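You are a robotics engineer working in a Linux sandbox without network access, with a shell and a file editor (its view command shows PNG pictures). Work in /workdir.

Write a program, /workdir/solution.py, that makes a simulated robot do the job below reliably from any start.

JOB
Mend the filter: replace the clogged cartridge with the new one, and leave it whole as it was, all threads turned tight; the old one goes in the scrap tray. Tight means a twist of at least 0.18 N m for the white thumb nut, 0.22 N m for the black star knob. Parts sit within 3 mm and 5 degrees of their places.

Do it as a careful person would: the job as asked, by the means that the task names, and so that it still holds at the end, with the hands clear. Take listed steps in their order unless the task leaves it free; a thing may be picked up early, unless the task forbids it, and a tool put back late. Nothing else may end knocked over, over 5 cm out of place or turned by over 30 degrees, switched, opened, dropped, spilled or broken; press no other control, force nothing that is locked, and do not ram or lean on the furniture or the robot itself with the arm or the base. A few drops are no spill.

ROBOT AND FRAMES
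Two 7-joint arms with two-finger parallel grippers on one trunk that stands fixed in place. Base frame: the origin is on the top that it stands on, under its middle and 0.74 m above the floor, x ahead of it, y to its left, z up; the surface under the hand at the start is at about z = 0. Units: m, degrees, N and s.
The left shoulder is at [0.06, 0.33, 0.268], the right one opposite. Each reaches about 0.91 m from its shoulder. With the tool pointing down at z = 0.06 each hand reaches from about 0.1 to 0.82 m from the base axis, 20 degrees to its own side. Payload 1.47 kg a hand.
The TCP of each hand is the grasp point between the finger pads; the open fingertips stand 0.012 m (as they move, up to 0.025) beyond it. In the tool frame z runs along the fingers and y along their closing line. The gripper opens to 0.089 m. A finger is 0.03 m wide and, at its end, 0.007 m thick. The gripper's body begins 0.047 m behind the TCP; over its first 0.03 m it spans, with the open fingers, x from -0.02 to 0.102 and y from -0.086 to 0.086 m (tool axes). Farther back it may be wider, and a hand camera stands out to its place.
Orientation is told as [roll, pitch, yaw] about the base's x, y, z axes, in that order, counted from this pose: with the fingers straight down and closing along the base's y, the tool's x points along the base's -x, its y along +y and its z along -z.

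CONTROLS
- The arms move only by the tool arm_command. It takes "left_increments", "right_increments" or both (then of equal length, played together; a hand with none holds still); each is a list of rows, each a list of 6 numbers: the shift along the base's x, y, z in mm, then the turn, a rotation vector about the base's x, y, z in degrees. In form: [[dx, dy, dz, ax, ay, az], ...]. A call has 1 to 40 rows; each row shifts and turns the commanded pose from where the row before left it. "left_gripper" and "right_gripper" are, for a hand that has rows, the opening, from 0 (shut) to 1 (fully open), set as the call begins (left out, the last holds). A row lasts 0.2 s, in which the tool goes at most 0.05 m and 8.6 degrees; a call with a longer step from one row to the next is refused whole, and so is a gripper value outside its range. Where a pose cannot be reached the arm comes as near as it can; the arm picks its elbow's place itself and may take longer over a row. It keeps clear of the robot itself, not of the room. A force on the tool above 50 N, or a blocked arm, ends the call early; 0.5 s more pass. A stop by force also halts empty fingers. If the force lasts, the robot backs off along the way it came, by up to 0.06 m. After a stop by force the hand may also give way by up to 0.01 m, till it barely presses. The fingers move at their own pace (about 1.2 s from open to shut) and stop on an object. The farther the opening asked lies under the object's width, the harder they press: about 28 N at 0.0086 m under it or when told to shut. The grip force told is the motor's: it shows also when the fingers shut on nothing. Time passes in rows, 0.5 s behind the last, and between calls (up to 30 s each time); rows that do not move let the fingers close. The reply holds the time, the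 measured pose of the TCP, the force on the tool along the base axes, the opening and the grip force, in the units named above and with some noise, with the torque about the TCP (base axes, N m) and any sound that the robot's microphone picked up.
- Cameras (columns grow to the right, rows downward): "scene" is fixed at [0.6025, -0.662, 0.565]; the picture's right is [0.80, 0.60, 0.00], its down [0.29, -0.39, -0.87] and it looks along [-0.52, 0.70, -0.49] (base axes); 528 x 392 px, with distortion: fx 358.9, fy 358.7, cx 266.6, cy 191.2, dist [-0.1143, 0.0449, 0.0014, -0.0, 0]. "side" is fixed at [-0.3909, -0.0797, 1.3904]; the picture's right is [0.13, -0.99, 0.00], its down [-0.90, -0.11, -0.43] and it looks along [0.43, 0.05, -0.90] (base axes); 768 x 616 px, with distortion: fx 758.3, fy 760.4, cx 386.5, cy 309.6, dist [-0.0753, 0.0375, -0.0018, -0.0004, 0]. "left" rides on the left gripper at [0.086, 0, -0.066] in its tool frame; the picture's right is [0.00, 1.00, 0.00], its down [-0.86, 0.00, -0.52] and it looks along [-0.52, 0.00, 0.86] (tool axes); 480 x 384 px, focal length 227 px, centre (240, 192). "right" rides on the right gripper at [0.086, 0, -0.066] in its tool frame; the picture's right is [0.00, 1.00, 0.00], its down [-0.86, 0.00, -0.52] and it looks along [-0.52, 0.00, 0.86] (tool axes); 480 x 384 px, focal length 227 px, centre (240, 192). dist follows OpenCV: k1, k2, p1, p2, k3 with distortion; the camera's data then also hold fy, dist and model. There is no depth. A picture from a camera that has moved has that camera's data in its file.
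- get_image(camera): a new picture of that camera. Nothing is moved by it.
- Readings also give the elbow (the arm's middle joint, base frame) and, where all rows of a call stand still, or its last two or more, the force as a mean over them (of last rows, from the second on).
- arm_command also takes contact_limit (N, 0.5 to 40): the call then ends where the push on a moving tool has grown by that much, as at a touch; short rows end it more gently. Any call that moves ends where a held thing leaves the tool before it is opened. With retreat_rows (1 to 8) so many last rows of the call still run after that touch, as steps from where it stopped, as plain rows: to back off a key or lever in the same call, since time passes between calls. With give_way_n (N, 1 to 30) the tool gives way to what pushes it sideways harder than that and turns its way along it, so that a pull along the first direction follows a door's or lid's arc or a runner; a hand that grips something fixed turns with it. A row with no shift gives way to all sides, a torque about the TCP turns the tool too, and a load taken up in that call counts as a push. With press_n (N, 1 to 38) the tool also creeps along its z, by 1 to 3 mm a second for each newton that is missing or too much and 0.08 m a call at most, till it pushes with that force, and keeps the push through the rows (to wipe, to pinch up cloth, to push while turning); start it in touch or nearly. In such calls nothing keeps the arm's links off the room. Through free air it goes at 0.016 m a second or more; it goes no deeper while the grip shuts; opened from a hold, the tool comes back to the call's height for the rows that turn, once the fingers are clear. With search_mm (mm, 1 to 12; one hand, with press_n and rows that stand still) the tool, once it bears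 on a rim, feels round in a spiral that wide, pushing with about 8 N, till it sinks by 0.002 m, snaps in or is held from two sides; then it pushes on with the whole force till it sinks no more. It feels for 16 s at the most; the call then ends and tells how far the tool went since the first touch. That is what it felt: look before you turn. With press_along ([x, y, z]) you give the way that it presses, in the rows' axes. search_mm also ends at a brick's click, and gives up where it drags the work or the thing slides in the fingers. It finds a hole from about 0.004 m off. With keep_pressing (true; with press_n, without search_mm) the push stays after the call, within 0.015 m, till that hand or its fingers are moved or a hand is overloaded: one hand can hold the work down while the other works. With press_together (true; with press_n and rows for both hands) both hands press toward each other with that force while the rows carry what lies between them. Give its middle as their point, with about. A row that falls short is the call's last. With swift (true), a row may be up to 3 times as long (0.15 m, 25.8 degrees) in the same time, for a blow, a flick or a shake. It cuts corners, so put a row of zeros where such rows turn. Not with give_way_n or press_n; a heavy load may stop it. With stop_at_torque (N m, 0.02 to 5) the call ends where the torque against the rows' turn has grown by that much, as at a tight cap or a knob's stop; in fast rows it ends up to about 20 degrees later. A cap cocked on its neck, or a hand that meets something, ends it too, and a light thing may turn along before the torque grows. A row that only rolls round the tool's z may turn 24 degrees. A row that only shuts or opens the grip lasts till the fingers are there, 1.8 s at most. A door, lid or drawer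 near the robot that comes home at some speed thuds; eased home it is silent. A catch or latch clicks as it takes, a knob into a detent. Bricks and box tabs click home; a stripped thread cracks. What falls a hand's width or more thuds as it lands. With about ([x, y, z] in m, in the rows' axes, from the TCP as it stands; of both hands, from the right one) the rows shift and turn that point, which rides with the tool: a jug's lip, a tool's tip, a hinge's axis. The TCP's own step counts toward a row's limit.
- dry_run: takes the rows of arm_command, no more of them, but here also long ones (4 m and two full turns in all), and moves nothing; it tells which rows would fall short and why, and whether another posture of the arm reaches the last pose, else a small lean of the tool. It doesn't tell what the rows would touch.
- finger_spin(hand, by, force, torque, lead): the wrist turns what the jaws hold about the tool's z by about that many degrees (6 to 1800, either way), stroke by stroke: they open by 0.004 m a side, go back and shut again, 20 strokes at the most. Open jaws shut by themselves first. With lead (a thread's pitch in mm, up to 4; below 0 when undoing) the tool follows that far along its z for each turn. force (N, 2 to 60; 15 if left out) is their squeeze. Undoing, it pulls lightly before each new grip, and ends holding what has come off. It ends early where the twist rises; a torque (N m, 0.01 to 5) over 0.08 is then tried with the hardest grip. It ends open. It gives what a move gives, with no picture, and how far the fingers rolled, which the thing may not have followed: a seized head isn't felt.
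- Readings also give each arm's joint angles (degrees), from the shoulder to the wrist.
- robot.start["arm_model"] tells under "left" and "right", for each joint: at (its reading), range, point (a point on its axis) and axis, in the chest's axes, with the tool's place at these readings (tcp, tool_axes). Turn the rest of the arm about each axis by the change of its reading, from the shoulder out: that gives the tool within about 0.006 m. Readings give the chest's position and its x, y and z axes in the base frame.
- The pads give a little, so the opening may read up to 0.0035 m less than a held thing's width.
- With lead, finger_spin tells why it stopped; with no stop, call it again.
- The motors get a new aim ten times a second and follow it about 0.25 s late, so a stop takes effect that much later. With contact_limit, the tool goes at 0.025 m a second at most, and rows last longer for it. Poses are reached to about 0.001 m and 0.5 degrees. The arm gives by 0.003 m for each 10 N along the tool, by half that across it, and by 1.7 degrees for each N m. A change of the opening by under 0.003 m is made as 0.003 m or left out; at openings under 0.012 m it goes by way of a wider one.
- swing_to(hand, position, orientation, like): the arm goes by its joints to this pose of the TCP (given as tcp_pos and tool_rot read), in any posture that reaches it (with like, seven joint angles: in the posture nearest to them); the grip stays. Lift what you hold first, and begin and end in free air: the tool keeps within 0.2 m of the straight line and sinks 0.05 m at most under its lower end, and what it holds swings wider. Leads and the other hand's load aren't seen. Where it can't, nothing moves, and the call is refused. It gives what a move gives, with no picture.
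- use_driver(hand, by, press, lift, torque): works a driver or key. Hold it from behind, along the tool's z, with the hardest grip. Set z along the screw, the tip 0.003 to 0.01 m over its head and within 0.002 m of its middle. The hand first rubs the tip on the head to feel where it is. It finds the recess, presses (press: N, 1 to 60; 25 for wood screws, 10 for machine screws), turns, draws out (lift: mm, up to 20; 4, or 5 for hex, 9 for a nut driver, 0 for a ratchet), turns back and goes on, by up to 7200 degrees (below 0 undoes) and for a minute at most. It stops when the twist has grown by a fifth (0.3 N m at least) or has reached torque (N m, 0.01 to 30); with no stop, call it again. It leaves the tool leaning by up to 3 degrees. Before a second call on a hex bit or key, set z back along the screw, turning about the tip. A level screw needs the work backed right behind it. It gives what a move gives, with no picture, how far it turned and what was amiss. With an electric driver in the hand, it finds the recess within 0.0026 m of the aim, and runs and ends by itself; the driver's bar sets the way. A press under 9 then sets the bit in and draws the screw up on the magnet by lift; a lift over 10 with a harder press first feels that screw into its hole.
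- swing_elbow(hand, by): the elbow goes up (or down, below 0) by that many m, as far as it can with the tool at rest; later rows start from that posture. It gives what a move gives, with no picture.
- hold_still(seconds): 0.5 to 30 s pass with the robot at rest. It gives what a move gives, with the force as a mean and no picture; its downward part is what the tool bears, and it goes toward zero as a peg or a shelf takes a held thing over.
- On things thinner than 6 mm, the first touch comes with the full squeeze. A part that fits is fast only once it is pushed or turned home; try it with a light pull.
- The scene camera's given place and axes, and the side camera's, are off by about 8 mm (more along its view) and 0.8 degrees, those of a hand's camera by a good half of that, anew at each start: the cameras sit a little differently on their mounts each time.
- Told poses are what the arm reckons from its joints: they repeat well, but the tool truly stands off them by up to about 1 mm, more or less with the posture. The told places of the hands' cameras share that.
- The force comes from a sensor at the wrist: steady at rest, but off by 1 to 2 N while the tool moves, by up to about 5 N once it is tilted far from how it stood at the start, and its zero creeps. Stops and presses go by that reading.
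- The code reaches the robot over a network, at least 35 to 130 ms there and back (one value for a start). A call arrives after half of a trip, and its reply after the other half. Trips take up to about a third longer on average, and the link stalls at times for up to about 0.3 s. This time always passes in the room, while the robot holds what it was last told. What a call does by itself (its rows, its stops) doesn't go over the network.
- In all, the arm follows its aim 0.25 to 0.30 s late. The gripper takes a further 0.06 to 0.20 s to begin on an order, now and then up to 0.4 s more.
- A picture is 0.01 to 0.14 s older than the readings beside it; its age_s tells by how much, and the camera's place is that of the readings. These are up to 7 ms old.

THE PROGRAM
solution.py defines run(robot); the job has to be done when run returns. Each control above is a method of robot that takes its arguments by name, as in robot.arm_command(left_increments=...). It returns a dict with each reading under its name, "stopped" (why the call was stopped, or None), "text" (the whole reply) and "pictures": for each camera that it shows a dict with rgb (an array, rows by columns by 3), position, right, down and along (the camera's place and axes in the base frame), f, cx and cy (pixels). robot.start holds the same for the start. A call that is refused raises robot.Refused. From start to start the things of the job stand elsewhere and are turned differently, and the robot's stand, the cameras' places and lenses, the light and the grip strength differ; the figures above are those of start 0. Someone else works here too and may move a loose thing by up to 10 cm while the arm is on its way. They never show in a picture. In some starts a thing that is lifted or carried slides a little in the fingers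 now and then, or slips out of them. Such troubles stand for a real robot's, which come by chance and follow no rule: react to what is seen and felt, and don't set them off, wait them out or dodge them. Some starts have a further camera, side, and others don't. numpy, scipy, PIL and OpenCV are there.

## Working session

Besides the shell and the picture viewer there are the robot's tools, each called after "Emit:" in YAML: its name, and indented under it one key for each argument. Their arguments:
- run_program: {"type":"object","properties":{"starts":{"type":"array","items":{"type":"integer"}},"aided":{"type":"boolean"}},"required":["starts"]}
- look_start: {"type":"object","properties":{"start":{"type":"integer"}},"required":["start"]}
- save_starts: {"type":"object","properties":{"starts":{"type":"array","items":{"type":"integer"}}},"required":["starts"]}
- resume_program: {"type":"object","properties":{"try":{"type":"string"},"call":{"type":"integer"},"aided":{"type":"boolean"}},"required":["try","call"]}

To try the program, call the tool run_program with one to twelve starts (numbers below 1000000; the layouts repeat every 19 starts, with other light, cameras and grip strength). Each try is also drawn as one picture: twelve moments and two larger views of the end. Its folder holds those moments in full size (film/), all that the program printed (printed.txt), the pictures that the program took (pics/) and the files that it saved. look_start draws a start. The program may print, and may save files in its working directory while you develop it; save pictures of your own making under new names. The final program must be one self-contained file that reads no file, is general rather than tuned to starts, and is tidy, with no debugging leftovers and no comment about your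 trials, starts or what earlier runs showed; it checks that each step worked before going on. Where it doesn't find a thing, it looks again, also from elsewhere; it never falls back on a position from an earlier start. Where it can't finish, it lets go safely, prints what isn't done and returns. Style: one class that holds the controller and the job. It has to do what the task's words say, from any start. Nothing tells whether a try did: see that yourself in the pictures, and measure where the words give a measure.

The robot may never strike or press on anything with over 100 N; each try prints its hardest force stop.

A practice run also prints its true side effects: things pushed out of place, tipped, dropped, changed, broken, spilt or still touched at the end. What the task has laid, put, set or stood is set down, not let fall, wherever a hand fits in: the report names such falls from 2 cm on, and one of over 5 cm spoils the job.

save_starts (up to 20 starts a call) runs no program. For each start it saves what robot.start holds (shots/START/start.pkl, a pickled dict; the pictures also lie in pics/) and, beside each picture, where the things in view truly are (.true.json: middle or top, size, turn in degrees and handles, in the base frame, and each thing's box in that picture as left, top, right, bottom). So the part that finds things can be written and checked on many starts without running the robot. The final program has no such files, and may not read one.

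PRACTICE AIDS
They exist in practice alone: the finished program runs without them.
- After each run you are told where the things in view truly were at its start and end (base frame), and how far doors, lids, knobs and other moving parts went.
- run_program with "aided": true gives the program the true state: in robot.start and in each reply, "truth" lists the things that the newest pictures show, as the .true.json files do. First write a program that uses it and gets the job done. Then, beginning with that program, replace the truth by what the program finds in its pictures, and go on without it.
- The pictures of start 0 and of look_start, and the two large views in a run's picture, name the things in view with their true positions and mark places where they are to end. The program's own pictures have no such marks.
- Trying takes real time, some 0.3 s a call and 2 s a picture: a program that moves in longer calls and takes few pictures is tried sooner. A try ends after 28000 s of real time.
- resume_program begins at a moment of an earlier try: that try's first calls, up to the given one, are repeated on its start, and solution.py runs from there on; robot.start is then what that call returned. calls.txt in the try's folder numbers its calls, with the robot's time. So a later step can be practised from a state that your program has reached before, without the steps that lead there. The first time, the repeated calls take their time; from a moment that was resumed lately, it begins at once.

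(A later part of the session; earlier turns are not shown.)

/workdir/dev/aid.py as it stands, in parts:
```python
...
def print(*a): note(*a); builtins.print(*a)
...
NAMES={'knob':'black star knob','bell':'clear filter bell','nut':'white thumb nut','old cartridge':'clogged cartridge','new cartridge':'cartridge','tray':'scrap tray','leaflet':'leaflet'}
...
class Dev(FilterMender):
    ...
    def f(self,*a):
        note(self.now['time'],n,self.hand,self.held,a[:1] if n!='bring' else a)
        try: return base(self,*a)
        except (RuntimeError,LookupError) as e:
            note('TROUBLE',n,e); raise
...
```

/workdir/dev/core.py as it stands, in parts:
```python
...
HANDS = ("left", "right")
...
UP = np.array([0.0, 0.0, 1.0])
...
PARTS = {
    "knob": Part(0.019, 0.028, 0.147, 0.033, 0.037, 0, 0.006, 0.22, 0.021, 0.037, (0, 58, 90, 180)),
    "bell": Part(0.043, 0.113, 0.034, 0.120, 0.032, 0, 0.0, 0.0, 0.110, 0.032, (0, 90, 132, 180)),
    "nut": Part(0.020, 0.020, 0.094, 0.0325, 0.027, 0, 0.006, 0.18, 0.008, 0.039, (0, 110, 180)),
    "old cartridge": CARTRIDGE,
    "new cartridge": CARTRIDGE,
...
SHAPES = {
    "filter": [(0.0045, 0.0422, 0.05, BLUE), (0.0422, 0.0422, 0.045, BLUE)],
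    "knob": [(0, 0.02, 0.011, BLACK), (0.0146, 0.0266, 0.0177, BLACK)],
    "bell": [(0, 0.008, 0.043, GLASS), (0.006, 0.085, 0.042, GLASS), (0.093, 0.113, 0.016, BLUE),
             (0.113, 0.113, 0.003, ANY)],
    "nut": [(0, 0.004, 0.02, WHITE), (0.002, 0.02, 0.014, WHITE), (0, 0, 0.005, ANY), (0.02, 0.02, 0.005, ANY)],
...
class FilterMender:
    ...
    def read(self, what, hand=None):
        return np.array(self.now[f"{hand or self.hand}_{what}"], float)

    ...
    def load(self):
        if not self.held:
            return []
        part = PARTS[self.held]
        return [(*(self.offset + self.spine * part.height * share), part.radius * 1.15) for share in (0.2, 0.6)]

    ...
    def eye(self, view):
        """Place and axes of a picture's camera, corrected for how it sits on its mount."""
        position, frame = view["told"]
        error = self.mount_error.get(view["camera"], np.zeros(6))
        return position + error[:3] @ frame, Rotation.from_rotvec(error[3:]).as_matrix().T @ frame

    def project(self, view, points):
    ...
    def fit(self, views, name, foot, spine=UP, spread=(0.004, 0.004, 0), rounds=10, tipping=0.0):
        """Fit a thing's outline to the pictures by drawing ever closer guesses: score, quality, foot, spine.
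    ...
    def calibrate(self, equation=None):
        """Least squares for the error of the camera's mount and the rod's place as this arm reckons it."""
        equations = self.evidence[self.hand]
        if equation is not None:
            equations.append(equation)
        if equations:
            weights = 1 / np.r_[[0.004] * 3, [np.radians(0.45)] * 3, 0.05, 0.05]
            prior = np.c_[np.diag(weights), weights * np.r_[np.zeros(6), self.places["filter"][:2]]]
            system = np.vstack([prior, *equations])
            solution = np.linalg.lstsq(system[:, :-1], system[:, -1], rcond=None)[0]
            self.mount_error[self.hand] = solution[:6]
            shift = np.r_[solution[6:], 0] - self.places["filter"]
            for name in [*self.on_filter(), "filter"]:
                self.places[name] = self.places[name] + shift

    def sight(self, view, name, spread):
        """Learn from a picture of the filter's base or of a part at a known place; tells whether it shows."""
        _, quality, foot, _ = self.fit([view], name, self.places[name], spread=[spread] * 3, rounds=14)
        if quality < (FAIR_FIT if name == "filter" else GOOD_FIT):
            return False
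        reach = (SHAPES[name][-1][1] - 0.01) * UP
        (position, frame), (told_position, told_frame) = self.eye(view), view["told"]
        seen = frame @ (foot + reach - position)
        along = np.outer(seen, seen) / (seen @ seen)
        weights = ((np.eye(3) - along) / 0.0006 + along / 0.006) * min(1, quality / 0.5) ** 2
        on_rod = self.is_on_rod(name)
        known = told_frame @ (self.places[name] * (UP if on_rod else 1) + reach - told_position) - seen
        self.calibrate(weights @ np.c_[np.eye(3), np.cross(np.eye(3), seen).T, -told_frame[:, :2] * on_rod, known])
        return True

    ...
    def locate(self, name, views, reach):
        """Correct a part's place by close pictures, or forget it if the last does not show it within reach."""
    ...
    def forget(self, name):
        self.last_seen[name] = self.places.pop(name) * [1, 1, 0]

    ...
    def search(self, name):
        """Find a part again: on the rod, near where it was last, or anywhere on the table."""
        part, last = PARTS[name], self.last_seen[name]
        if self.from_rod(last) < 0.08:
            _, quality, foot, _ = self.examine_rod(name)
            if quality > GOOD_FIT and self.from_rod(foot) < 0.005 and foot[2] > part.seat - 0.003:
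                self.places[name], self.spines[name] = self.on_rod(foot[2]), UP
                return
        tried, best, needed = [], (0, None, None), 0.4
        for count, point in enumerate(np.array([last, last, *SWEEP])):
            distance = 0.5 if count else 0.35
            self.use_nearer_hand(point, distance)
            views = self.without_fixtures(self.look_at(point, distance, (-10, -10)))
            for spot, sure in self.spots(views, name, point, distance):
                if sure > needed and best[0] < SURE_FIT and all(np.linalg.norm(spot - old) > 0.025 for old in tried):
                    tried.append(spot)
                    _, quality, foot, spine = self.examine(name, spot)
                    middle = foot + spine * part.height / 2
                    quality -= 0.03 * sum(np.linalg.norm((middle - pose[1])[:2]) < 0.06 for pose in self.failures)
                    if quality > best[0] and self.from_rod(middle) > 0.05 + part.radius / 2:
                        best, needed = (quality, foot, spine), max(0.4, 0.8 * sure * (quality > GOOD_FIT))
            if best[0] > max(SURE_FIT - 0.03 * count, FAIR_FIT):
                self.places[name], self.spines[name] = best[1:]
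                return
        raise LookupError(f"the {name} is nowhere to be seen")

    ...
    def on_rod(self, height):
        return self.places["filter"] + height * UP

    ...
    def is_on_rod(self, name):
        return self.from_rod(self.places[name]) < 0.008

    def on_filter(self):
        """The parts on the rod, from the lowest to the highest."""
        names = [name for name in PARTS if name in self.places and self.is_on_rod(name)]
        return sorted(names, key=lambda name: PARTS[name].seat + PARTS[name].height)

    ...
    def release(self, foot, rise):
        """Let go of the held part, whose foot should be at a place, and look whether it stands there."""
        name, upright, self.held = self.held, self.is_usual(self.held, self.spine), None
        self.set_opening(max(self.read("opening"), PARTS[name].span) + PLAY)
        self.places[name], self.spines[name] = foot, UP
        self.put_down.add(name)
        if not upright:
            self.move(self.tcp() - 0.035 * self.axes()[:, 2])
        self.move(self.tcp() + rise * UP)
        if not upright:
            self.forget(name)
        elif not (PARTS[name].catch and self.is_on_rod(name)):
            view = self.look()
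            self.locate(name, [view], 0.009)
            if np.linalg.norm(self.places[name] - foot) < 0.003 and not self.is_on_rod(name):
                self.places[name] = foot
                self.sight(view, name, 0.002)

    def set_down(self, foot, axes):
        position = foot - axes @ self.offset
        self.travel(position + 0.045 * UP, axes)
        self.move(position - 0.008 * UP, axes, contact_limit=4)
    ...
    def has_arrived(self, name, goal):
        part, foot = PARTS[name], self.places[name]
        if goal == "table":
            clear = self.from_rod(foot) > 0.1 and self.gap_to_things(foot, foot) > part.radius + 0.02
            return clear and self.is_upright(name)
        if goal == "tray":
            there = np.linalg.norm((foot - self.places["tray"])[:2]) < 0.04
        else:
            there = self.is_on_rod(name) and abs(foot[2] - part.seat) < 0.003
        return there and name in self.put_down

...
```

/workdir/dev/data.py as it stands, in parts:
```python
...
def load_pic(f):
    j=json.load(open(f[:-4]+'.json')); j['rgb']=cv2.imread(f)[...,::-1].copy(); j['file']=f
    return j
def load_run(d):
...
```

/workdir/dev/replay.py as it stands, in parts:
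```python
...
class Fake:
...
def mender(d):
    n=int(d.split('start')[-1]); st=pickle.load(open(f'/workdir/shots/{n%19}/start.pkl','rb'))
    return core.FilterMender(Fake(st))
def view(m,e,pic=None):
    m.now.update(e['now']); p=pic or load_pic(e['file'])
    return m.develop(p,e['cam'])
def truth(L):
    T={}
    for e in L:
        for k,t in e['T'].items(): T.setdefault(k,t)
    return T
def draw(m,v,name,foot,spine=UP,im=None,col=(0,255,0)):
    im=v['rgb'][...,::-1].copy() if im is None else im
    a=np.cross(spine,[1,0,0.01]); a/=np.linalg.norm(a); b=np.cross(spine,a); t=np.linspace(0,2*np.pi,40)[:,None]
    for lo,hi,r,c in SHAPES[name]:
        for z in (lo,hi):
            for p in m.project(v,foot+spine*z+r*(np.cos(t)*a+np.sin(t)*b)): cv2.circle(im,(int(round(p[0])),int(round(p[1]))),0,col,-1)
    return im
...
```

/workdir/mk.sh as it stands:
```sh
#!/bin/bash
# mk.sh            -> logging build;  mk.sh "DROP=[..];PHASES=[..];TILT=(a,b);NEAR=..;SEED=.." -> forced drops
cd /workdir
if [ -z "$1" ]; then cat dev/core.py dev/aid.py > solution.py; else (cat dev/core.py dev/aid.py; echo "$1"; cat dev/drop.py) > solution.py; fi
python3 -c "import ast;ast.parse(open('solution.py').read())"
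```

```bash
cd /workdir/dev && cat replay.py; cat t_cal.py | head -50; cd ..; grep -l "get_bearings right" runs/0{34,35,38,39,46,49,50}_*/notes.txt | wc -l; for f in runs/0{34,35,38,39,46,49,50}_*/notes.txt; do n=$(grep -c "get_bearings" $f); [ $n -gt 1 ] && echo -n "$(basename $(dirname $f)):$(grep get_bearings $f | awk '{printf "%s%d,",substr($3,1,1),$1}') "; done
```

```text
import sys,pickle,importlib,time; sys.path.insert(0,'/workdir/dev')
from data import *
import core
from core import *
class Fake:
    Refused=KeyError
    def __init__(s,start): s.start=start
def mender(d):
    n=int(d.split('start')[-1]); st=pickle.load(open(f'/workdir/shots/{n%19}/start.pkl','rb'))
    return core.FilterMender(Fake(st))
def view(m,e,pic=None):
    m.now.update(e['now']); p=pic or load_pic(e['file'])
    return m.develop(p,e['cam'])
def truth(L):
    T={}
    for e in L:
        for k,t in e['T'].items(): T.setdefault(k,t)
    return T
def draw(m,v,name,foot,spine=UP,im=None,col=(0,255,0)):
    im=v['rgb'][...,::-1].copy() if im is None else im
    a=np.cross(spine,[1,0,0.01]); a/=np.linalg.norm(a); b=np.cross(spine,a); t=np.linspace(0,2*np.pi,40)[:,None]
    for lo,hi,r,c in SHAPES[name]:
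        for z in (lo,hi):
            for p in m.project(v,foot+spine*z+r*(np.cos(t)*a+np.sin(t)*b)): cv2.circle(im,(int(round(p[0])),int(round(p[1]))),0,col,-1)
    return im
SURVEYS=sorted(glob.glob('/workdir/runs/02[567]_*'))
from replay import *
import sys
def run(names,d):
    L=load_run(d); m=mender(d); T=truth(L)
    k=[i for i,e in enumerate(L) if e['now']['time']>(90 if '025' in d else 40)][:3]
    m.hand=L[k[0]]['cam']; views=[view(m,L[i]) for i in k]
    rod=np.r_[T['black star knob']['centre'][:2],0]
    m.places={'filter':rod+[.003,-.004,0]}
    m.places.update({n:m.on_rod(p.seat) for n,p in PARTS.items() if n!='new cartridge'})
    for spread in (0.008,0.003):
        m.evidence[m.hand]=[]
        for v in views:
            for n in names: m.sight(v,n,spread)
    return np.r_[(m.places['filter']-rod)[:2],m.mount_error[m.hand]]*1000
np.set_printoptions(precision=1)
for names in (['knob','filter'],['knob'],['bell'],['knob','bell']):
    R=np.array([run(names,d) for d in SURVEYS])
    print(names,'mean',R.mean(0),'sd',R.std(0),'dist',np.sort(np.linalg.norm(R[:,:2],axis=1))[[10,-3,-2,-1]])
31
034_start28:l65,r334, 034_start29:l60,r88, 034_start32:l63,r86, 034_start35:l62,r334, 034_start37:l59,r677, 034_start39:l66,r682, 035_start41:l55,r588, 035_start43:l55,r340, 035_start47:l56,r332, 035_start48:l56,r85, 035_start51:l55,r320, 038_start54:l44,r306, 038_start59:l45,r281, 038_start60:l46,r582, 038_start61:r32,l58, 038_start66:l46,r310, 038_start67:l46,r67, 038_start70:l45,r340, 039_start73:l53,r316, 039_start80:r33,l61, 039_start85:l51,r317, 039_start86:l52,r80, 039_start89:l49,r304, 046_start79:l46,r576, 049_start79:l53,r661, 049_start92:l52,r325, 049_start99:r35,l292, 050_start104:l52,r324, 050_start79:l53,r587, 050_start93:l52,r593, 050_start96:l52,r682, 
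```

```bash
cd /workdir/dev && sed -n 1,40p data.py; cat > t_cal2.py <<'E'
from replay import *
import re,copy
np.set_printoptions(precision=1,suppress=True,linewidth=170)
N={'knob':'black star knob','bell':'clear filter bell','nut':'white thumb nut','old cartridge':'clogged cartridge','new cartridge':'cartridge'}
class M(core.FilterMender):
    sigma=.05; rod0=None
    def calibrate(self,equation=None):
        equations=self.evidence[self.hand]
        if equation is not None: equations.append(equation)
        if equations:
            weights=1/np.r_[[0.004]*3,[np.radians(0.45)]*3,self.sigma,self.sigma]
            prior=np.c_[np.diag(weights),weights*np.r_[np.zeros(6),self.rod0[:2]]]
            system=np.vstack([prior,*equations]); solution=np.linalg.lstsq(system[:,:-1],system[:,-1],rcond=None)[0]
            self.mount_error[self.hand]=solution[:6]; shift=np.r_[solution[6:],0]-self.places["filter"]
            for name in [*self.on_filter(),"filter"]: self.places[name]=self.places[name]+shift
def case(d):
    lines=open(d+'/notes.txt').read().split('\n'); g=[i for i,l in enumerate(lines) if ' get_bearings ' in l]
    if len(g)<2: return
    t0,_,hand=lines[g[1]].split()[:3]; t0=float(t0)
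    rod0=np.array(re.search(r'\[(.*?)\]',[l for l in lines[:g[1]] if ' sight ' in l][-1])[1].split(),float)/1000
    L=load_run(d); E=[e for e in L if e['now']['time']>t0 and e['cam']==hand]
    n=int(d.split('start')[-1]); m=M(Fake(pickle.load(open(f'/workdir/shots/{n%19}/start.pkl','rb')))); m.hand=hand
    views=[view(m,e) for e in E[:3]]; rod=np.r_[truth(L)['black star knob']['centre'][:2],0]
    T={}
    for e in L:
        if e['now']['time']<=E[2]['now']['time']: T.update(e['T'])
    on=[k for k in PARTS if N[k] in T and np.linalg.norm(T[N[k]]['centre'][:2]-rod[:2])<.005]
    tests=[]
    for e in E[3:]:
        if e['held']: continue
        tcp=np.array(e['now'][hand+'_tcp_pos'])
        for k in PARTS:
            t=e['T'].get(N[k])
            if t and t['tilt']<1 and np.linalg.norm(t['centre'][:2]-tcp[:2])<.02 and np.linalg.norm(t['centre'][:2]-rod[:2])>.05: tests.append((view(m,e),k,np.array(t['centre'])*[1,1,0]+UP*(.004 if t['centre'][2]-PARTS[k].height/2>.002 else 0)))
    tests=tests[::max(1,len(tests)//4)][:4]; out=[]
    for sigma in SIG:
        m.sigma,m.rod0=sigma,rod0; m.mount_error[hand]=np.zeros(6); m.places={'filter':rod0.copy()}
        m.places.update({k:m.on_rod(PARTS[k].seat) for k in on}); top=[k for k in m.on_filter()[-1:] if k!='nut']
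        for spread in (0.008,0.003):
            m.evidence[hand]=[]
            for v in views: any([m.sight(v,k,spread) for k in top+['filter']])
        err=[np.linalg.norm((m.fit([v],k,f,spread=(.003,.003,0))[2]-f)[:2])*1000 for v,k,f in tests] or [np.nan]
        out.append([np.linalg.norm(m.places['filter']-rod)*1000,np.mean(err),np.max(err)])
    print(d[-12:],hand[0],top,'first',round(np.linalg.norm(rod0-rod)*1000,1),*np.array(out),flush=True); return out
SIG=(.05,.001,.0005)
if __name__=='__main__':
    R=[case(d) for d in sorted(sum([glob.glob(f'/workdir/runs/{k}_*') for k in ('034','035','038','039','046','049','050')],[]))]
    R=np.array([r for r in R if r]); print(np.nanmean(R,0).round(2).tolist(),np.nanmax(R,0).round(1).tolist())
E
export OMP_NUM_THREADS=1 OPENBLAS_NUM_THREADS=1; time python3 t_cal2.py
```

```text
import json,glob,os,cv2,numpy as np
np.set_printoptions(precision=4,suppress=True,linewidth=200)
NAMES={'knob':'black star knob','bell':'clear filter bell','nut':'white thumb nut','old cartridge':'clogged cartridge','new cartridge':'cartridge','tray':'scrap tray','leaflet':'leaflet'}
def load_pic(f):
    j=json.load(open(f[:-4]+'.json')); j['rgb']=cv2.imread(f)[...,::-1].copy(); j['file']=f
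    return j
def load_run(d):
    L=[json.loads(l) for l in open(d+'/log.jsonl')]
    files=sorted(f for f in glob.glob(d+'/pics/*.png') if not os.path.basename(f).startswith('000'))
    out=[];i=0
    for e in L:
        while not files[i].endswith('_%s.png'%e['cam']): i+=1
        e['file']=files[i]; i+=1
        e['T']={t['name']:t for t in e['truth'] or []}
        out.append(e)
    return out
def proj(pic,P):
    d=np.asarray(P,float)-pic['position']; z=d@pic['along']; x=d@pic['right']/z; y=d@pic['down']/z
    if 'dist' in pic:
        k1,k2=pic['dist'][:2]; r2=x*x+y*y; s=1+k1*r2+k2*r2*r2; x,y=x*s,y*s
    return np.stack([pic['f']*x+pic['cx'],pic.get('fy',pic['f'])*y+pic['cy']],-1),z
def shots(s):
    import pickle
    st=pickle.load(open(f'shots/{s}/start.pkl','rb')); T={}
    for f in glob.glob(f'shots/{s}/pics/*.true.json'):
        for t in json.load(open(f))['things']: T[t['name']]=t
    return st,T
/034_start28 r ['bell'] first 1.3 [1.3 2.  2.6] [1.2 2.  2.4] [1.1 1.9 2.4]
/034_start29 r ['knob'] first 0.7 [1.  0.7 0.8] [0.9 0.7 1. ] [0.8 0.7 0.9]
/034_start32 r ['knob'] first 0.8 [0.8 0.7 1.4] [0.8 0.7 1.4] [0.8 0.7 1.4]
/034_start35 r ['bell'] first 0.8 [0.1 1.1 1.4] [0.2 1.  1.2] [0.4 1.  1.1]
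/034_start37 r ['new cartridge'] first 0.4 [0.8 1.  1.4] [0.7 1.  1.4] [0.5 1.  1.3]
/034_start39 r ['new cartridge'] first 0.5 [0.7 1.7 2. ] [0.7 1.7 1.9] [0.6 1.7 2. ]
/035_start41 r [] first 0.4 [1.7 1.3 1.5] [1.5 1.2 1.4] [1.  1.  1.3]
/035_start43 r [] first 0.4 [0.9 1.5 2.2] [0.9 1.5 2.2] [0.7 1.4 2.2]
/035_start47 r ['bell'] first 0.5 [0.5 0.8 1.2] [0.5 0.8 1.2] [0.4 0.9 1.3]
/035_start48 r ['knob'] first 0.8 [1.  0.6 1.3] [1.  0.6 1.3] [0.9 0.6 1.3]
/035_start51 r ['bell'] first 0.7 [1.6 1.3 1.6] [1.4 1.3 1.5] [1.1 1.2 1.4]
/038_start54 r ['bell'] first 1.3 [1.2 1.3 2.3] [1.2 1.3 2.3] [1.3 1.2 2.1]
/038_start59 r ['bell'] first 0.1 [1.6 1.7 2.4] [1.3 1.6 2.5] [0.8 1.6 2.5]
/038_start60 r [] first 0.5 [1.7 1.6 2.1] [1.5 1.7 2.1] [1.2 1.9 2.2]
/038_start61 l ['knob'] first 0.0 [0.3 1.5 3.1] [0.3 1.4 2.9] [0.2 1.4 2.9]
/038_start66 r ['bell'] first 1.2 [1.3 1.1 2. ] [1.3 1.2 1.9] [1.1 1.1 1.9]
/038_start67 r ['knob'] first 0.9 [0.5 1.1 2.1] [0.6 1.1 2.1] [0.6 1.1 2.1]
/038_start70 r [] first 0.8 [1.1 1.6 2.4] [1.1 1.5 2.4] [1.  1.5 2.4]
/039_start73 r ['bell'] first 0.3 [0.7 0.9 1.6] [0.7 0.9 1.6] [0.6 1.  1.5]
/039_start80 l ['knob'] first 0.6 [0.6 1.2 1.9] [0.6 1.2 1.9] [0.6 1.2 1.9]
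/039_start85 r ['bell'] first 0.8 [1.  1.3 2. ] [1.  1.2 1.9] [0.9 1.2 2. ]
/039_start86 r ['knob'] first 0.6 [0.6 2.  3.3] [0.5 2.  3.3] [0.1 1.5 2.6]
/039_start89 r ['bell'] first 0.6 [1.  1.2 2.1] [1.3 1.1 1.9] [0.8 1.1 2. ]
/046_start79 r [] first 0.6 [0.9 2.8 8.5] [0.7 2.8 8.6] [0.4 1.5 3.3]
/049_start79 r [] first 0.7 [0.8 2.3 5.1] [0.6 1.3 2.6] [0.4 1.4 2.5]
/049_start92 r ['bell'] first 0.8 [0.5 1.2 1.7] [0.3 1.2 1.7] [0.1 1.2 1.9]
/049_start99 l ['bell'] first 0.6 [0.6 1.6 2.5] [0.6 1.7 2.8] [0.6 1.7 2.8]
050_start104 r ['bell'] first 0.7 [2.1 1.5 2.3] [1.9 2.1 2.5] [1.5 1.8 2.5]
/050_start79 r [] first 0.8 [0.8 1.8 5.1] [ 0.6  3.3 10.6] [0.3 1.7 3.8]
/050_start93 r [] first 0.7 [ 1.7 22.1 82.6] [ 1.4 17.1 53.2] [ 1.1 15.5 53.7]
/050_start96 r ['new cartridge'] first 0.2 [0.5 1.6 3.4] [0.4 2.2 3.4] [0.4 2.  3.6]
[[0.97, 2.07, 5.03], [0.89, 1.95, 4.17], [0.73, 1.77, 3.76]] [[2.1, 22.1, 82.6], [1.9, 17.1, 53.2], [1.5, 15.5, 53.7]]
real	3m26.713s
user	3m23.173s
sys	0m3.237s
```

```bash
cd /workdir/dev && cat > t_93.py <<'E'
from replay import *
d='/workdir/runs/050_start93'; L=load_run(d); m=mender(d); m.hand='right'
E=[e for e in L if e['cam']=='right' and e['now']['time']>594]
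ims=[]
for e,name in zip([E[0],E[3],E[4]]+[x for x in E if abs(x['now']['time']-653)<.5][:1]+[x for x in E if abs(x['now']['time']-950.2)<.5][:1]+[x for x in E if abs(x['now']['time']-926)<.5][:1],['filter','new cartridge','new cartridge','new cartridge','bell','bell']):
    v=view(m,e); m.mount_error['right']=np.array([1.2,5.3,-9.5,-5.2,1.5,.3])/1000
    foot=np.array([.22,.02,0]) if name=='filter' else np.array(e['T'][NAMES[name]]['centre'])-UP*PARTS[name].height/2
    c=m.project(v,foot+UP*.04).astype(int); im=draw(m,v,name,foot)
    im=cv2.copyMakeBorder(im,100,100,100,100,0)[c[1]:c[1]+200,c[0]:c[0]+200]; ims.append(cv2.resize(im,None,fx=2,fy=2,interpolation=cv2.INTER_CUBIC))
    m.mount_error['right']=np.zeros(6); r=m.fit([v],name,foot,spread=[.004]*3,rounds=14); p,f=m.eye(v)
    print(name,e['now']['time'],round(r[1],2),'cam-frame err',(f@(r[2]-foot)*1000).round(1),'at',(f@(foot+UP*(SHAPES[name][-1][1]-.01)-p)*1000).round())
cv2.imwrite('../v/s93.png',np.vstack([np.hstack(ims[:3]),np.hstack(ims[3:])]))
E
OMP_NUM_THREADS=1 python3 t_93.py
```

```text
filter 597.4 0.52 cam-frame err [-2.6 -6.9 16.3] at [  0. -46. 311.]
new cartridge 611.6 0.36 cam-frame err [-4.2 -5.8 16.2] at [ -1. -33. 132.]
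new cartridge 615.6 0.35 cam-frame err [-3.9 -5.5 16.5] at [  3.   3. 116.]
new cartridge 653.0 0.5 cam-frame err [-3.3 -6.2 14.6] at [  1. -95. 166.]
bell 950.2 0.24 cam-frame err [ 14.2 -17.4   1. ] at [-142.  208.  238.]
bell 926.0 0.33 cam-frame err [-4.1 -2.3  7.7] at [257.  72. 143.]Traceback (most recent call last):
  File "/workdir/dev/t_93.py", line 12, in <module>
    cv2.imwrite('../v/s93.png',np.vstack([np.hstack(ims[:3]),np.hstack(ims[3:])]))
                               ~~~~~~~~~^^^^^^^^^^^^^^^^^^^^^^^^^^^^^^^^^^^^^^^^^
    return _nx.concatenate(arrs, 0, dtype=dtype, casting=casting)
           ~~~~~~~~~~~~~~~^^^^^^^^^^^^^^^^^^^^^^^^^^^^^^^^^^^^^^^
ValueError: all the input array dimensions except for the concatenation axis must match exactly, but along dimension 1, the array at index 0 has size 1200 and the array at index 1 has size 1122
```

View /workdir/v/s93.png

```text
The path /workdir/v/s93.png does not exist. Please provide a valid path.
```

```bash
cd /workdir/dev && cat > t_meas.py <<'E'
from replay import *
from multiprocessing import Pool
def case(d):
    try: L=load_run(d)
    except Exception: return []
    m=mender(d); rod=np.r_[truth(L)['black star knob']['centre'][:2],0]; out=[]
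    last={h:np.array(L[-1]['mount'][h]) for h in HANDS}
    for e in L:
        if e['held'] or e['cam'] not in HANDS: continue
        h=m.hand=e['cam']; v=None; p=load_pic(e['file'])
        if not last[h].any(): continue
        T={k:e['T'].get(NAMES[k]) for k in PARTS}; on=[k for k,t in T.items() if t and np.linalg.norm(t['centre'][:2]-rod[:2])<.004]
        on.sort(key=lambda k:PARTS[k].seat+PARTS[k].height)
        cand=[('filter',rod)]+[(k,np.array(t['centre'])-UP*PARTS[k].height/2) for k,t in T.items() if t and t['tilt']<1 and (k not in on or k==on[-1])]
        for k,foot in cand:
            if k in on: foot=np.r_[foot[:2],PARTS[k].seat]
            elif k!='filter': foot[2]=.004*(foot[2]>.002)
            reach=(SHAPES[k][-1][1]-.01)*UP; F=np.array([p[a] for a in('right','down','along')]); known=F@(foot+reach-p['position'])
            if not(.09<known[2]<.34 and abs(known[0])<.2*known[2] and abs(known[1])<.65*known[2]): continue
            if k=='filter' and e['now'][h+'_opening']<.085: continue
            v=v or view(m,e,p); m.mount_error[h]=last[h]
            _,q,f,_=m.fit([v],k,foot,spread=[.003]*3,rounds=14); pos,fr=m.eye(v)
            out.append(dict(run=d[-12:],hand=h,name=k,t=e['now']['time'],q=q,seen=fr@(f+reach-pos),known=known,F=F,on=k=='filter' or k in on,bare=not on,rod=rod))
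    return out
if __name__=='__main__':
    ds=sorted(sum([glob.glob(f'/workdir/runs/{k}_*') for k in ('034','035','038','039','046','049','050')],[]))
    with Pool(2) as P: R=sum(P.map(case,ds,1),[])
    pickle.dump(R,open('meas.pkl','wb')); print(len(R))
E
export OMP_NUM_THREADS=1 OPENBLAS_NUM_THREADS=1; time python3 t_meas.py
cat > t_meas2.py <<'E'
import pickle,numpy as np,collections
np.set_printoptions(precision=1,suppress=True,linewidth=170)
R=[r for r in pickle.load(open('meas.pkl','rb')) if r['q']>(.22 if r['name']=='filter' else .28)]
G=collections.defaultdict(list)
for r in R: G[r['run'],r['hand']].append(r)
def eq(r,lat,al):
    s=r['seen']; A=np.outer(s,s)/(s@s); W=((np.eye(3)-A)/lat+A/al)*min(1,r['q']/.5)**2
    return W,np.c_[np.eye(3),np.cross(np.eye(3),s).T],r['known']-s
if __name__=='__main__':
    sol={}; res=collections.defaultdict(list)
    for k,g in G.items():
        if len(g)<10: continue
        S=np.vstack([np.c_[np.diag(1/np.r_[.01,.01,.03,.02,.02,.02]),np.zeros(6)]]+[W@np.c_[J,b] for W,J,b in (eq(r,.0007,.003) for r in g)])
        x=sol[k]=np.linalg.lstsq(S[:,:-1],S[:,-1],rcond=None)[0]
        for r in g:
            W,J,b=eq(r,1,1); e=(b-J@x)*1000; u=r['seen']/np.linalg.norm(r['seen']); a=e@u; l=e-a*u
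            res[r['name']+(' bare' if r['name']=='filter' and r['bare'] else ' on' if r['on'] and r['name']!='filter' else '')].append([l[0],l[1],a,np.linalg.norm(r['seen'])*1000,r['q']*100])
    X=np.array(list(sol.values()))*1000; print(len(X),'mean',X.mean(0),'sd',X.std(0),'max',np.abs(X).max(0)); print(np.sort(X[:,2]).round())
    for k,v in sorted(res.items()): v=np.array(v); print(f'{k:18}',len(v),'median',np.median(v,0),'sd',v.std(0),'mad',1.48*np.median(np.abs(v-np.median(v,0)),0))
E
python3 t_meas2.py
```

```text
2297
102 mean [-0.2  1.1 -0.8  0.6 -1.7  0.9] sd [3.  3.  6.1 6.  8.7 7.3] max [ 6.4 11.9 16.9 14.9 46.2 31.1]
[-15. -15. -11. -11. -11. -10. -10. -10. -10.  -9.  -9.  -8.  -8.  -8.  -7.  -7.  -6.  -6.  -6.  -6.  -5.  -5.  -5.  -5.  -5.  -5.  -4.  -4.  -4.  -4.  -4.  -4.  -3.
  -3.  -3.  -3.  -3.  -3.  -3.  -3.  -3.  -3.  -2.  -2.  -2.  -2.  -2.  -2.  -2.  -1.  -1.  -1.  -1.  -1.  -1.  -1.  -1.  -0.  -0.  -0.  -0.   0.   0.   0.   1.   1.
   1.   1.   2.   2.   2.   2.   3.   3.   3.   3.   3.   4.   4.   4.   4.   4.   5.   5.   5.   5.   5.   5.   6.   6.   7.   7.   8.   8.   8.   9.   9.  10.  10.
  13.  13.  17.]
bell               260 median [ -0.    0.   -0.1 187.3  41.7] sd [ 0.5  0.5  1.1 41.7  3.4] mad [ 0.5  0.5  0.8 23.6  3.1]
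bell on            191 median [  0.    0.3  -0.4 187.1  44.3] sd [ 0.5  0.5  1.3 18.2  2. ] mad [0.4 0.4 1.2 9.1 1.6]
filter             270 median [  0.2  -0.2   0.4 319.4  29.5] sd [ 1.1  1.3  4.  11.2  4.9] mad [0.7 1.  3.  8.2 2.6]
filter bare        15 median [ -0.1  -0.   -1.2 328.6  54.7] sd [0.9 1.  2.1 6.8 1.7] mad [1.1 1.1 2.5 6.5 2.5]
knob               290 median [ -0.1  -0.    0.8 188.1  51.2] sd [ 4.8  1.5  4.3 72.3  6. ] mad [ 0.5  0.4  1.5 50.7  4.8]
knob on            313 median [  0.    0.3   1.6 199.4  55.1] sd [ 0.6  0.5  1.5 20.   3.8] mad [0.5 0.4 1.3 9.8 2.9]
new cartridge      171 median [  0.1  -0.3  -0.4 136.2  39.7] sd [ 0.6  0.5  1.  54.6  6.6] mad [ 0.4  0.4  0.8 16.3  4. ]
new cartridge on   85 median [ -0.   -0.2   0.6 197.1  54.4] sd [ 0.5  0.3  0.9 24.4  3. ] mad [0.3 0.3 0.8 6.4 2.7]
nut                277 median [  0.   -0.3  -0.5 190.3  44.3] sd [ 0.6  0.7  1.6 37.   3. ] mad [ 0.5  0.5  1.  13.9  3.1]
nut on             109 median [ -0.1  -0.2   0.9 211.   48.8] sd [ 2.1  1.5  5.1 43.   7.2] mad [0.3 0.4 1.9 8.3 4.3]
old cartridge      88 median [  0.   -0.3  -1.2 148.1  61.7] sd [ 0.5  0.3  5.  70.4  4. ] mad [0.4 0.3 0.7 7.1 2.2]
old cartridge on   78 median [  0.   -0.   -0.8 194.2  63.3] sd [ 0.5  0.3  0.7 13.   1.7] mad [0.3 0.3 0.5 5.1 1.3]
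real	3m24.995s
user	6m16.292s
sys	0m26.756s
```

```bash
cd /workdir/dev && cat > t_meas3.py <<'E'
from t_meas2 import *
def solve(g,prior,lat,al,rodsig):
    w=1/np.r_[prior,[np.radians(.45)]*3,rodsig,rodsig]; S=[np.c_[np.diag(w),np.zeros(8)]]
    for r in g:
        W,J,b=eq(r,lat,al); S.append(W@np.c_[J,-r['F'][:,:2]*r['on'],b])
    S=np.vstack(S); return np.linalg.lstsq(S[:,:-1],S[:,-1],rcond=None)[0]
def errs(x,tests):
    out=[]
    for r in tests:
        W,J,b=eq(r,1,1); e=r['F'].T@(J@x[:6]-b); u=r['F'].T@r['seen']
        if r['on']: e=e-np.r_[x[6:],0]; h=u[:2]/np.linalg.norm(u[:2]); out.append(e[2]-(e[:2]@h)/np.linalg.norm(u[:2])*u[2])
        else: out.append(np.linalg.norm((e-u*e[2]/u[2])[:2]))
    return np.array(out)*1000
for prior,lat,al in (([.004]*3,.0006,.006),([.003,.003,.007],.0006,.006),([.003,.003,.007],.0006,.003),([.003,.003,.007],.0006,.002),([.003,.003,.007],.0006,.0013),([.003,.003,.007],.0006,.0008)):
    o=[]
    for mode in ('first','bare','all on rod'):
        E=[];Z=[];ROD=[]
        for k,g in G.items():
            f=[r for r in g if r['name']=='filter']
            if not f or (mode=='bare' and not f[0]['bare']): continue
            t0=f[0]['t']; cal=[r for r in g if r['on'] and (t0-9<r['t']<t0+9 or mode=='all on rod' and r['t']<580)]
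            x=solve(cal,prior,lat,al,.05); ROD.append(np.linalg.norm(x[6:])*1000)
            t=[r for r in g if r['t']>t0 and not r['on'] and r['known'][2]<.17]
            if t: E.append(np.median(errs(x,t)))
            t=[r for r in g if r['t']>800 and r['on'] and r['name']=='bell']
            if t: Z.append(errs(x,t[:1])[0])
        o.append(f"{mode} n{len(E)} pick {np.mean(E):.2f}/{np.max(E):.1f} rod {np.mean(ROD):.2f}/{np.max(ROD):.1f} z {np.mean(Z):.1f}+-{np.std(Z):.1f}")
    print(prior[2],al,' | '.join(o))
E
python3 t_meas3.py
```

```text
0.004 0.006 first n102 pick 1.53/3.5 rod 0.79/2.1 z 0.0+-1.5 | bare n6 pick 1.64/2.7 rod 1.23/1.8 z -3.2+-0.7 | all on rod n102 pick 1.24/3.5 rod 0.78/2.2 z -0.4+-1.2
0.007 0.006 first n102 pick 1.46/3.1 rod 0.78/2.2 z -0.0+-1.4 | bare n6 pick 1.79/2.5 rod 1.22/1.7 z -3.4+-0.6 | all on rod n102 pick 1.23/2.8 rod 0.78/2.2 z -0.4+-1.2
0.007 0.003 first n102 pick 1.61/3.1 rod 0.78/2.2 z 0.2+-1.4 | bare n6 pick 1.92/2.6 rod 1.21/1.7 z -3.4+-0.6 | all on rod n102 pick 1.33/2.9 rod 0.78/2.2 z -0.4+-1.2
0.007 0.002 first n102 pick 1.65/3.2 rod 0.78/2.1 z 0.3+-1.5 | bare n6 pick 1.98/2.6 rod 1.19/1.6 z -3.4+-0.6 | all on rod n102 pick 1.41/3.0 rod 0.78/2.2 z -0.3+-1.3
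0.007 0.0013 first n102 pick 1.69/3.4 rod 0.78/2.1 z 0.3+-1.5 | bare n6 pick 2.09/2.6 rod 1.17/1.5 z -3.6+-0.6 | all on rod n102 pick 1.54/3.4 rod 0.79/2.1 z -0.3+-1.3
0.007 0.0008 first n102 pick 1.75/4.3 rod 0.80/2.1 z 0.4+-1.6 | bare n6 pick 2.44/2.9 rod 1.11/1.3 z -4.0+-0.6 | all on rod n102 pick 1.76/4.3 rod 0.82/2.1 z -0.2+-1.4
```

```bash
cd /workdir/dev && cat > t_meas4.py <<'E'
from t_meas2 import *
def kind(r): return r['name']+(' bare' if r['name']=='filter' and r['bare'] else ' on' if r['on'] and r['name']!='filter' else '')
K=sorted({kind(r) for r in R}); runs=[k for k,g in G.items() if len(g)>=10]; n=6*len(runs)
rows=[]
for i,k in enumerate(runs):
    for r in G[k]:
        W,J,b=eq(r,.0006,.0012*(np.linalg.norm(r['seen'])/.19)**2); A=np.zeros((3,n+2*len(K)+1)); A[:,6*i:6*i+6]=J; j=n+2*K.index(kind(r))
        A[:,j]=-r['F'][:,2]; A[:,j+1]=r['seen']; A[:,-1]=b; rows.append(W@A)
rows=np.array(rows); P=np.c_[np.diag(1/np.r_[np.tile([.003,.003,.006,.008,.008,.008],len(runs)),np.tile([.005,.05],len(K))]),np.zeros(n+2*len(K))]
w=np.ones(len(rows))
for _ in range(5):
    S=np.vstack([P,*(rows*w[:,None,None])]); H=S[:,:-1].T@S[:,:-1]; x=np.linalg.solve(H,S[:,:-1].T@S[:,-1]); e=np.linalg.norm(rows@np.r_[x,-1],axis=1); w=1/np.sqrt(1+(e/2)**2)
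sd=np.sqrt(np.diag(np.linalg.inv(H)))
for j,k in enumerate(K): print(f'{k:18} true dz {x[n+2*j]*1000:5.1f}+-{sd[n+2*j]*1000:.1f} mm   true size {x[n+2*j+1]*100:5.1f}+-{sd[n+2*j+1]*100:.1f} %')
print(x[:n].reshape(-1,6).mean(0)*1000,x[:n].reshape(-1,6).std(0)*1000)
E
python3 t_meas4.py
cat > t_93.py <<'E'
from replay import *
ims=[]
for d,t,err in (('050_start93',594,[4,6,-16,0,0,0]),('050_start79',588,None)):
    d='/workdir/runs/'+d; L=load_run(d); m=mender(d); m.hand='right'; rod=np.r_[truth(L)['black star knob']['centre'][:2],0]
    e=[e for e in L if e['cam']=='right' and e['now']['time']>t][0]; v=view(m,e)
    foot=m.fit([v],'filter',rod,spread=[.006]*3,rounds=14)[2]; c=m.project(v,foot+UP*.04).astype(int)
    for im in (v['rgb'][...,::-1],draw(m,v,'filter',foot)): ims.append(cv2.resize(im[c[1]-60:c[1]+60,c[0]-60:c[0]+60],None,fx=3,fy=3,interpolation=cv2.INTER_CUBIC))
cv2.imwrite('../v/s93.png',np.hstack(ims))
E
OMP_NUM_THREADS=1 python3 t_93.py
```

```text
bell               true dz  -0.5+-0.2 mm   true size   0.2+-0.1 %
bell on            true dz  -1.0+-0.2 mm   true size   0.4+-0.1 %
filter             true dz   0.0+-0.4 mm   true size   0.1+-0.2 %
filter bare        true dz   1.4+-1.0 mm   true size  -0.8+-0.5 %
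knob               true dz  -0.3+-0.2 mm   true size   0.7+-0.1 %
knob on            true dz  -0.9+-0.2 mm   true size   1.3+-0.1 %
new cartridge      true dz   0.1+-0.1 mm   true size  -0.3+-0.1 %
new cartridge on   true dz   0.1+-0.2 mm   true size   0.3+-0.1 %
nut                true dz   0.0+-0.2 mm   true size  -0.2+-0.1 %
nut on             true dz  -0.1+-0.3 mm   true size   0.5+-0.1 %
old cartridge      true dz   0.0+-0.1 mm   true size  -0.8+-0.1 %
old cartridge on   true dz  -0.4+-0.2 mm   true size  -0.2+-0.1 %
[-0.4  0.7 -1.  -0.2 -0.4 -0.1] [2.8 2.7 6.  4.3 4.1 3.7]
```

View /workdir/v/s93.png

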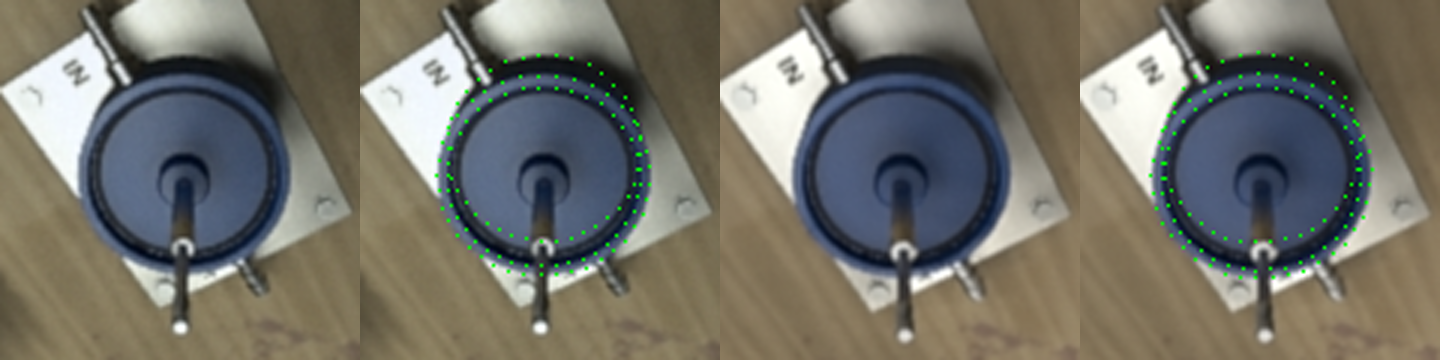

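```bash
cd /workdir/dev && sed -i 's/\[np.radians(.45)\]\*3/[np.radians(ROT)]*3/; s/^for prior,lat,al in .*/for prior,lat,al,ROT in (([.004]*3,.0006,.006,.45),([.003,.003,.007],.0006,.006,.25),([.003,.003,.007],.0006,.004,.25),([.003,.003,.007],.0006,.003,.25),([.003,.003,.007],.001,.004,.25),([.003,.003,.007],.0006,.004,.15)):/; s/print(prior\[2\],al,/print(prior[2],lat,al,ROT,/' t_meas3.py && python3 t_meas3.py
```

```text
0.004 0.0006 0.006 0.45 first n102 pick 1.53/3.5 rod 0.79/2.1 z 0.0+-1.5 | bare n6 pick 1.64/2.7 rod 1.23/1.8 z -3.2+-0.7 | all on rod n102 pick 1.24/3.5 rod 0.78/2.2 z -0.4+-1.2
0.007 0.0006 0.006 0.25 first n102 pick 1.41/3.4 rod 0.78/2.2 z -0.0+-1.3 | bare n6 pick 1.57/3.4 rod 1.21/1.7 z -2.9+-0.8 | all on rod n102 pick 1.19/3.4 rod 0.78/2.2 z -0.4+-1.2
0.007 0.0006 0.004 0.25 first n102 pick 1.49/3.6 rod 0.78/2.2 z 0.1+-1.3 | bare n6 pick 1.59/3.6 rod 1.20/1.7 z -2.9+-0.9 | all on rod n102 pick 1.23/3.6 rod 0.78/2.2 z -0.4+-1.2
0.007 0.0006 0.003 0.25 first n102 pick 1.53/3.5 rod 0.78/2.2 z 0.2+-1.3 | bare n6 pick 1.57/3.5 rod 1.20/1.7 z -2.8+-0.9 | all on rod n102 pick 1.27/3.5 rod 0.78/2.2 z -0.4+-1.2
0.007 0.001 0.004 0.25 first n102 pick 1.50/3.5 rod 0.79/2.2 z 0.2+-1.4 | bare n6 pick 1.64/3.5 rod 1.20/1.7 z -2.9+-0.8 | all on rod n102 pick 1.27/3.5 rod 0.79/2.3 z -0.4+-1.2
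0.007 0.0006 0.004 0.15 first n102 pick 1.47/4.0 rod 0.78/2.2 z 0.1+-1.3 | bare n6 pick 1.44/4.0 rod 1.20/1.7 z -2.6+-1.0 | all on rod n102 pick 1.22/4.0 rod 0.78/2.2 z -0.4+-1.1
```

```bash
cd /workdir && python3 - <<'E'
p='dev/core.py'; s=open(p).read()
def rep(a,b):
    global s
    assert s.count(a)==1,a
    s=s.replace(a,b)
rep('np.r_[[0.004] * 3, [np.radians(0.45)] * 3, 0.05, 0.05]','np.r_[0.003, 0.003, 0.008, [np.radians(0.35)] * 3, 0.05, 0.05]')
rep('along / 0.006)','along / 0.005)')
rep('''            self.locate(name, [view], 0.009)
            if np.linalg.norm(self.places[name] - foot) < 0.003 and not self.is_on_rod(name):
                self.places[name] = foot
                self.sight(view, name, 0.002)
''','''            self.locate(name, [view], 0.009)
            error = self.places[name] - foot
            if (error[2] if self.is_on_rod(name) else np.linalg.norm(error)) < 0.003:
                self.places[name] = foot
                self.sight(view, name, 0.002)
            elif self.is_on_rod(name):
                self.forget(name)
''')
rep('''foot[2] > part.seat - 0.003:
                self.places[name], self.spines[name] = self.on_rod(foot[2]), UP''','''foot[2] > part.seat - 0.006:
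                self.places[name], self.spines[name] = self.on_rod(max(foot[2], part.seat)), UP''')
rep("there = self.is_on_rod(name) and abs(foot[2] - part.seat) < 0.003","there = self.is_on_rod(name) and foot[2] < part.seat + 0.004")
open(p,'w').write(s)
E
sed -n '/def release/,/def set_down/p' dev/core.py; ./mk.sh; grep -c . solution.py
```

```text
    def release(self, foot, rise):
        """Let go of the held part, whose foot should be at a place, and look whether it stands there."""
        name, upright, self.held = self.held, self.is_usual(self.held, self.spine), None
        self.set_opening(max(self.read("opening"), PARTS[name].span) + PLAY)
        self.places[name], self.spines[name] = foot, UP
        self.put_down.add(name)
        if not upright:
            self.move(self.tcp() - 0.035 * self.axes()[:, 2])
        self.move(self.tcp() + rise * UP)
        if not upright:
            self.forget(name)
        elif not (PARTS[name].catch and self.is_on_rod(name)):
            view = self.look()
            self.locate(name, [view], 0.009)
            error = self.places[name] - foot
            if (error[2] if self.is_on_rod(name) else np.linalg.norm(error)) < 0.003:
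                self.places[name] = foot
                self.sight(view, name, 0.002)
            elif self.is_on_rod(name):
                self.forget(name)

    def set_down(self, foot, axes):
1220
```

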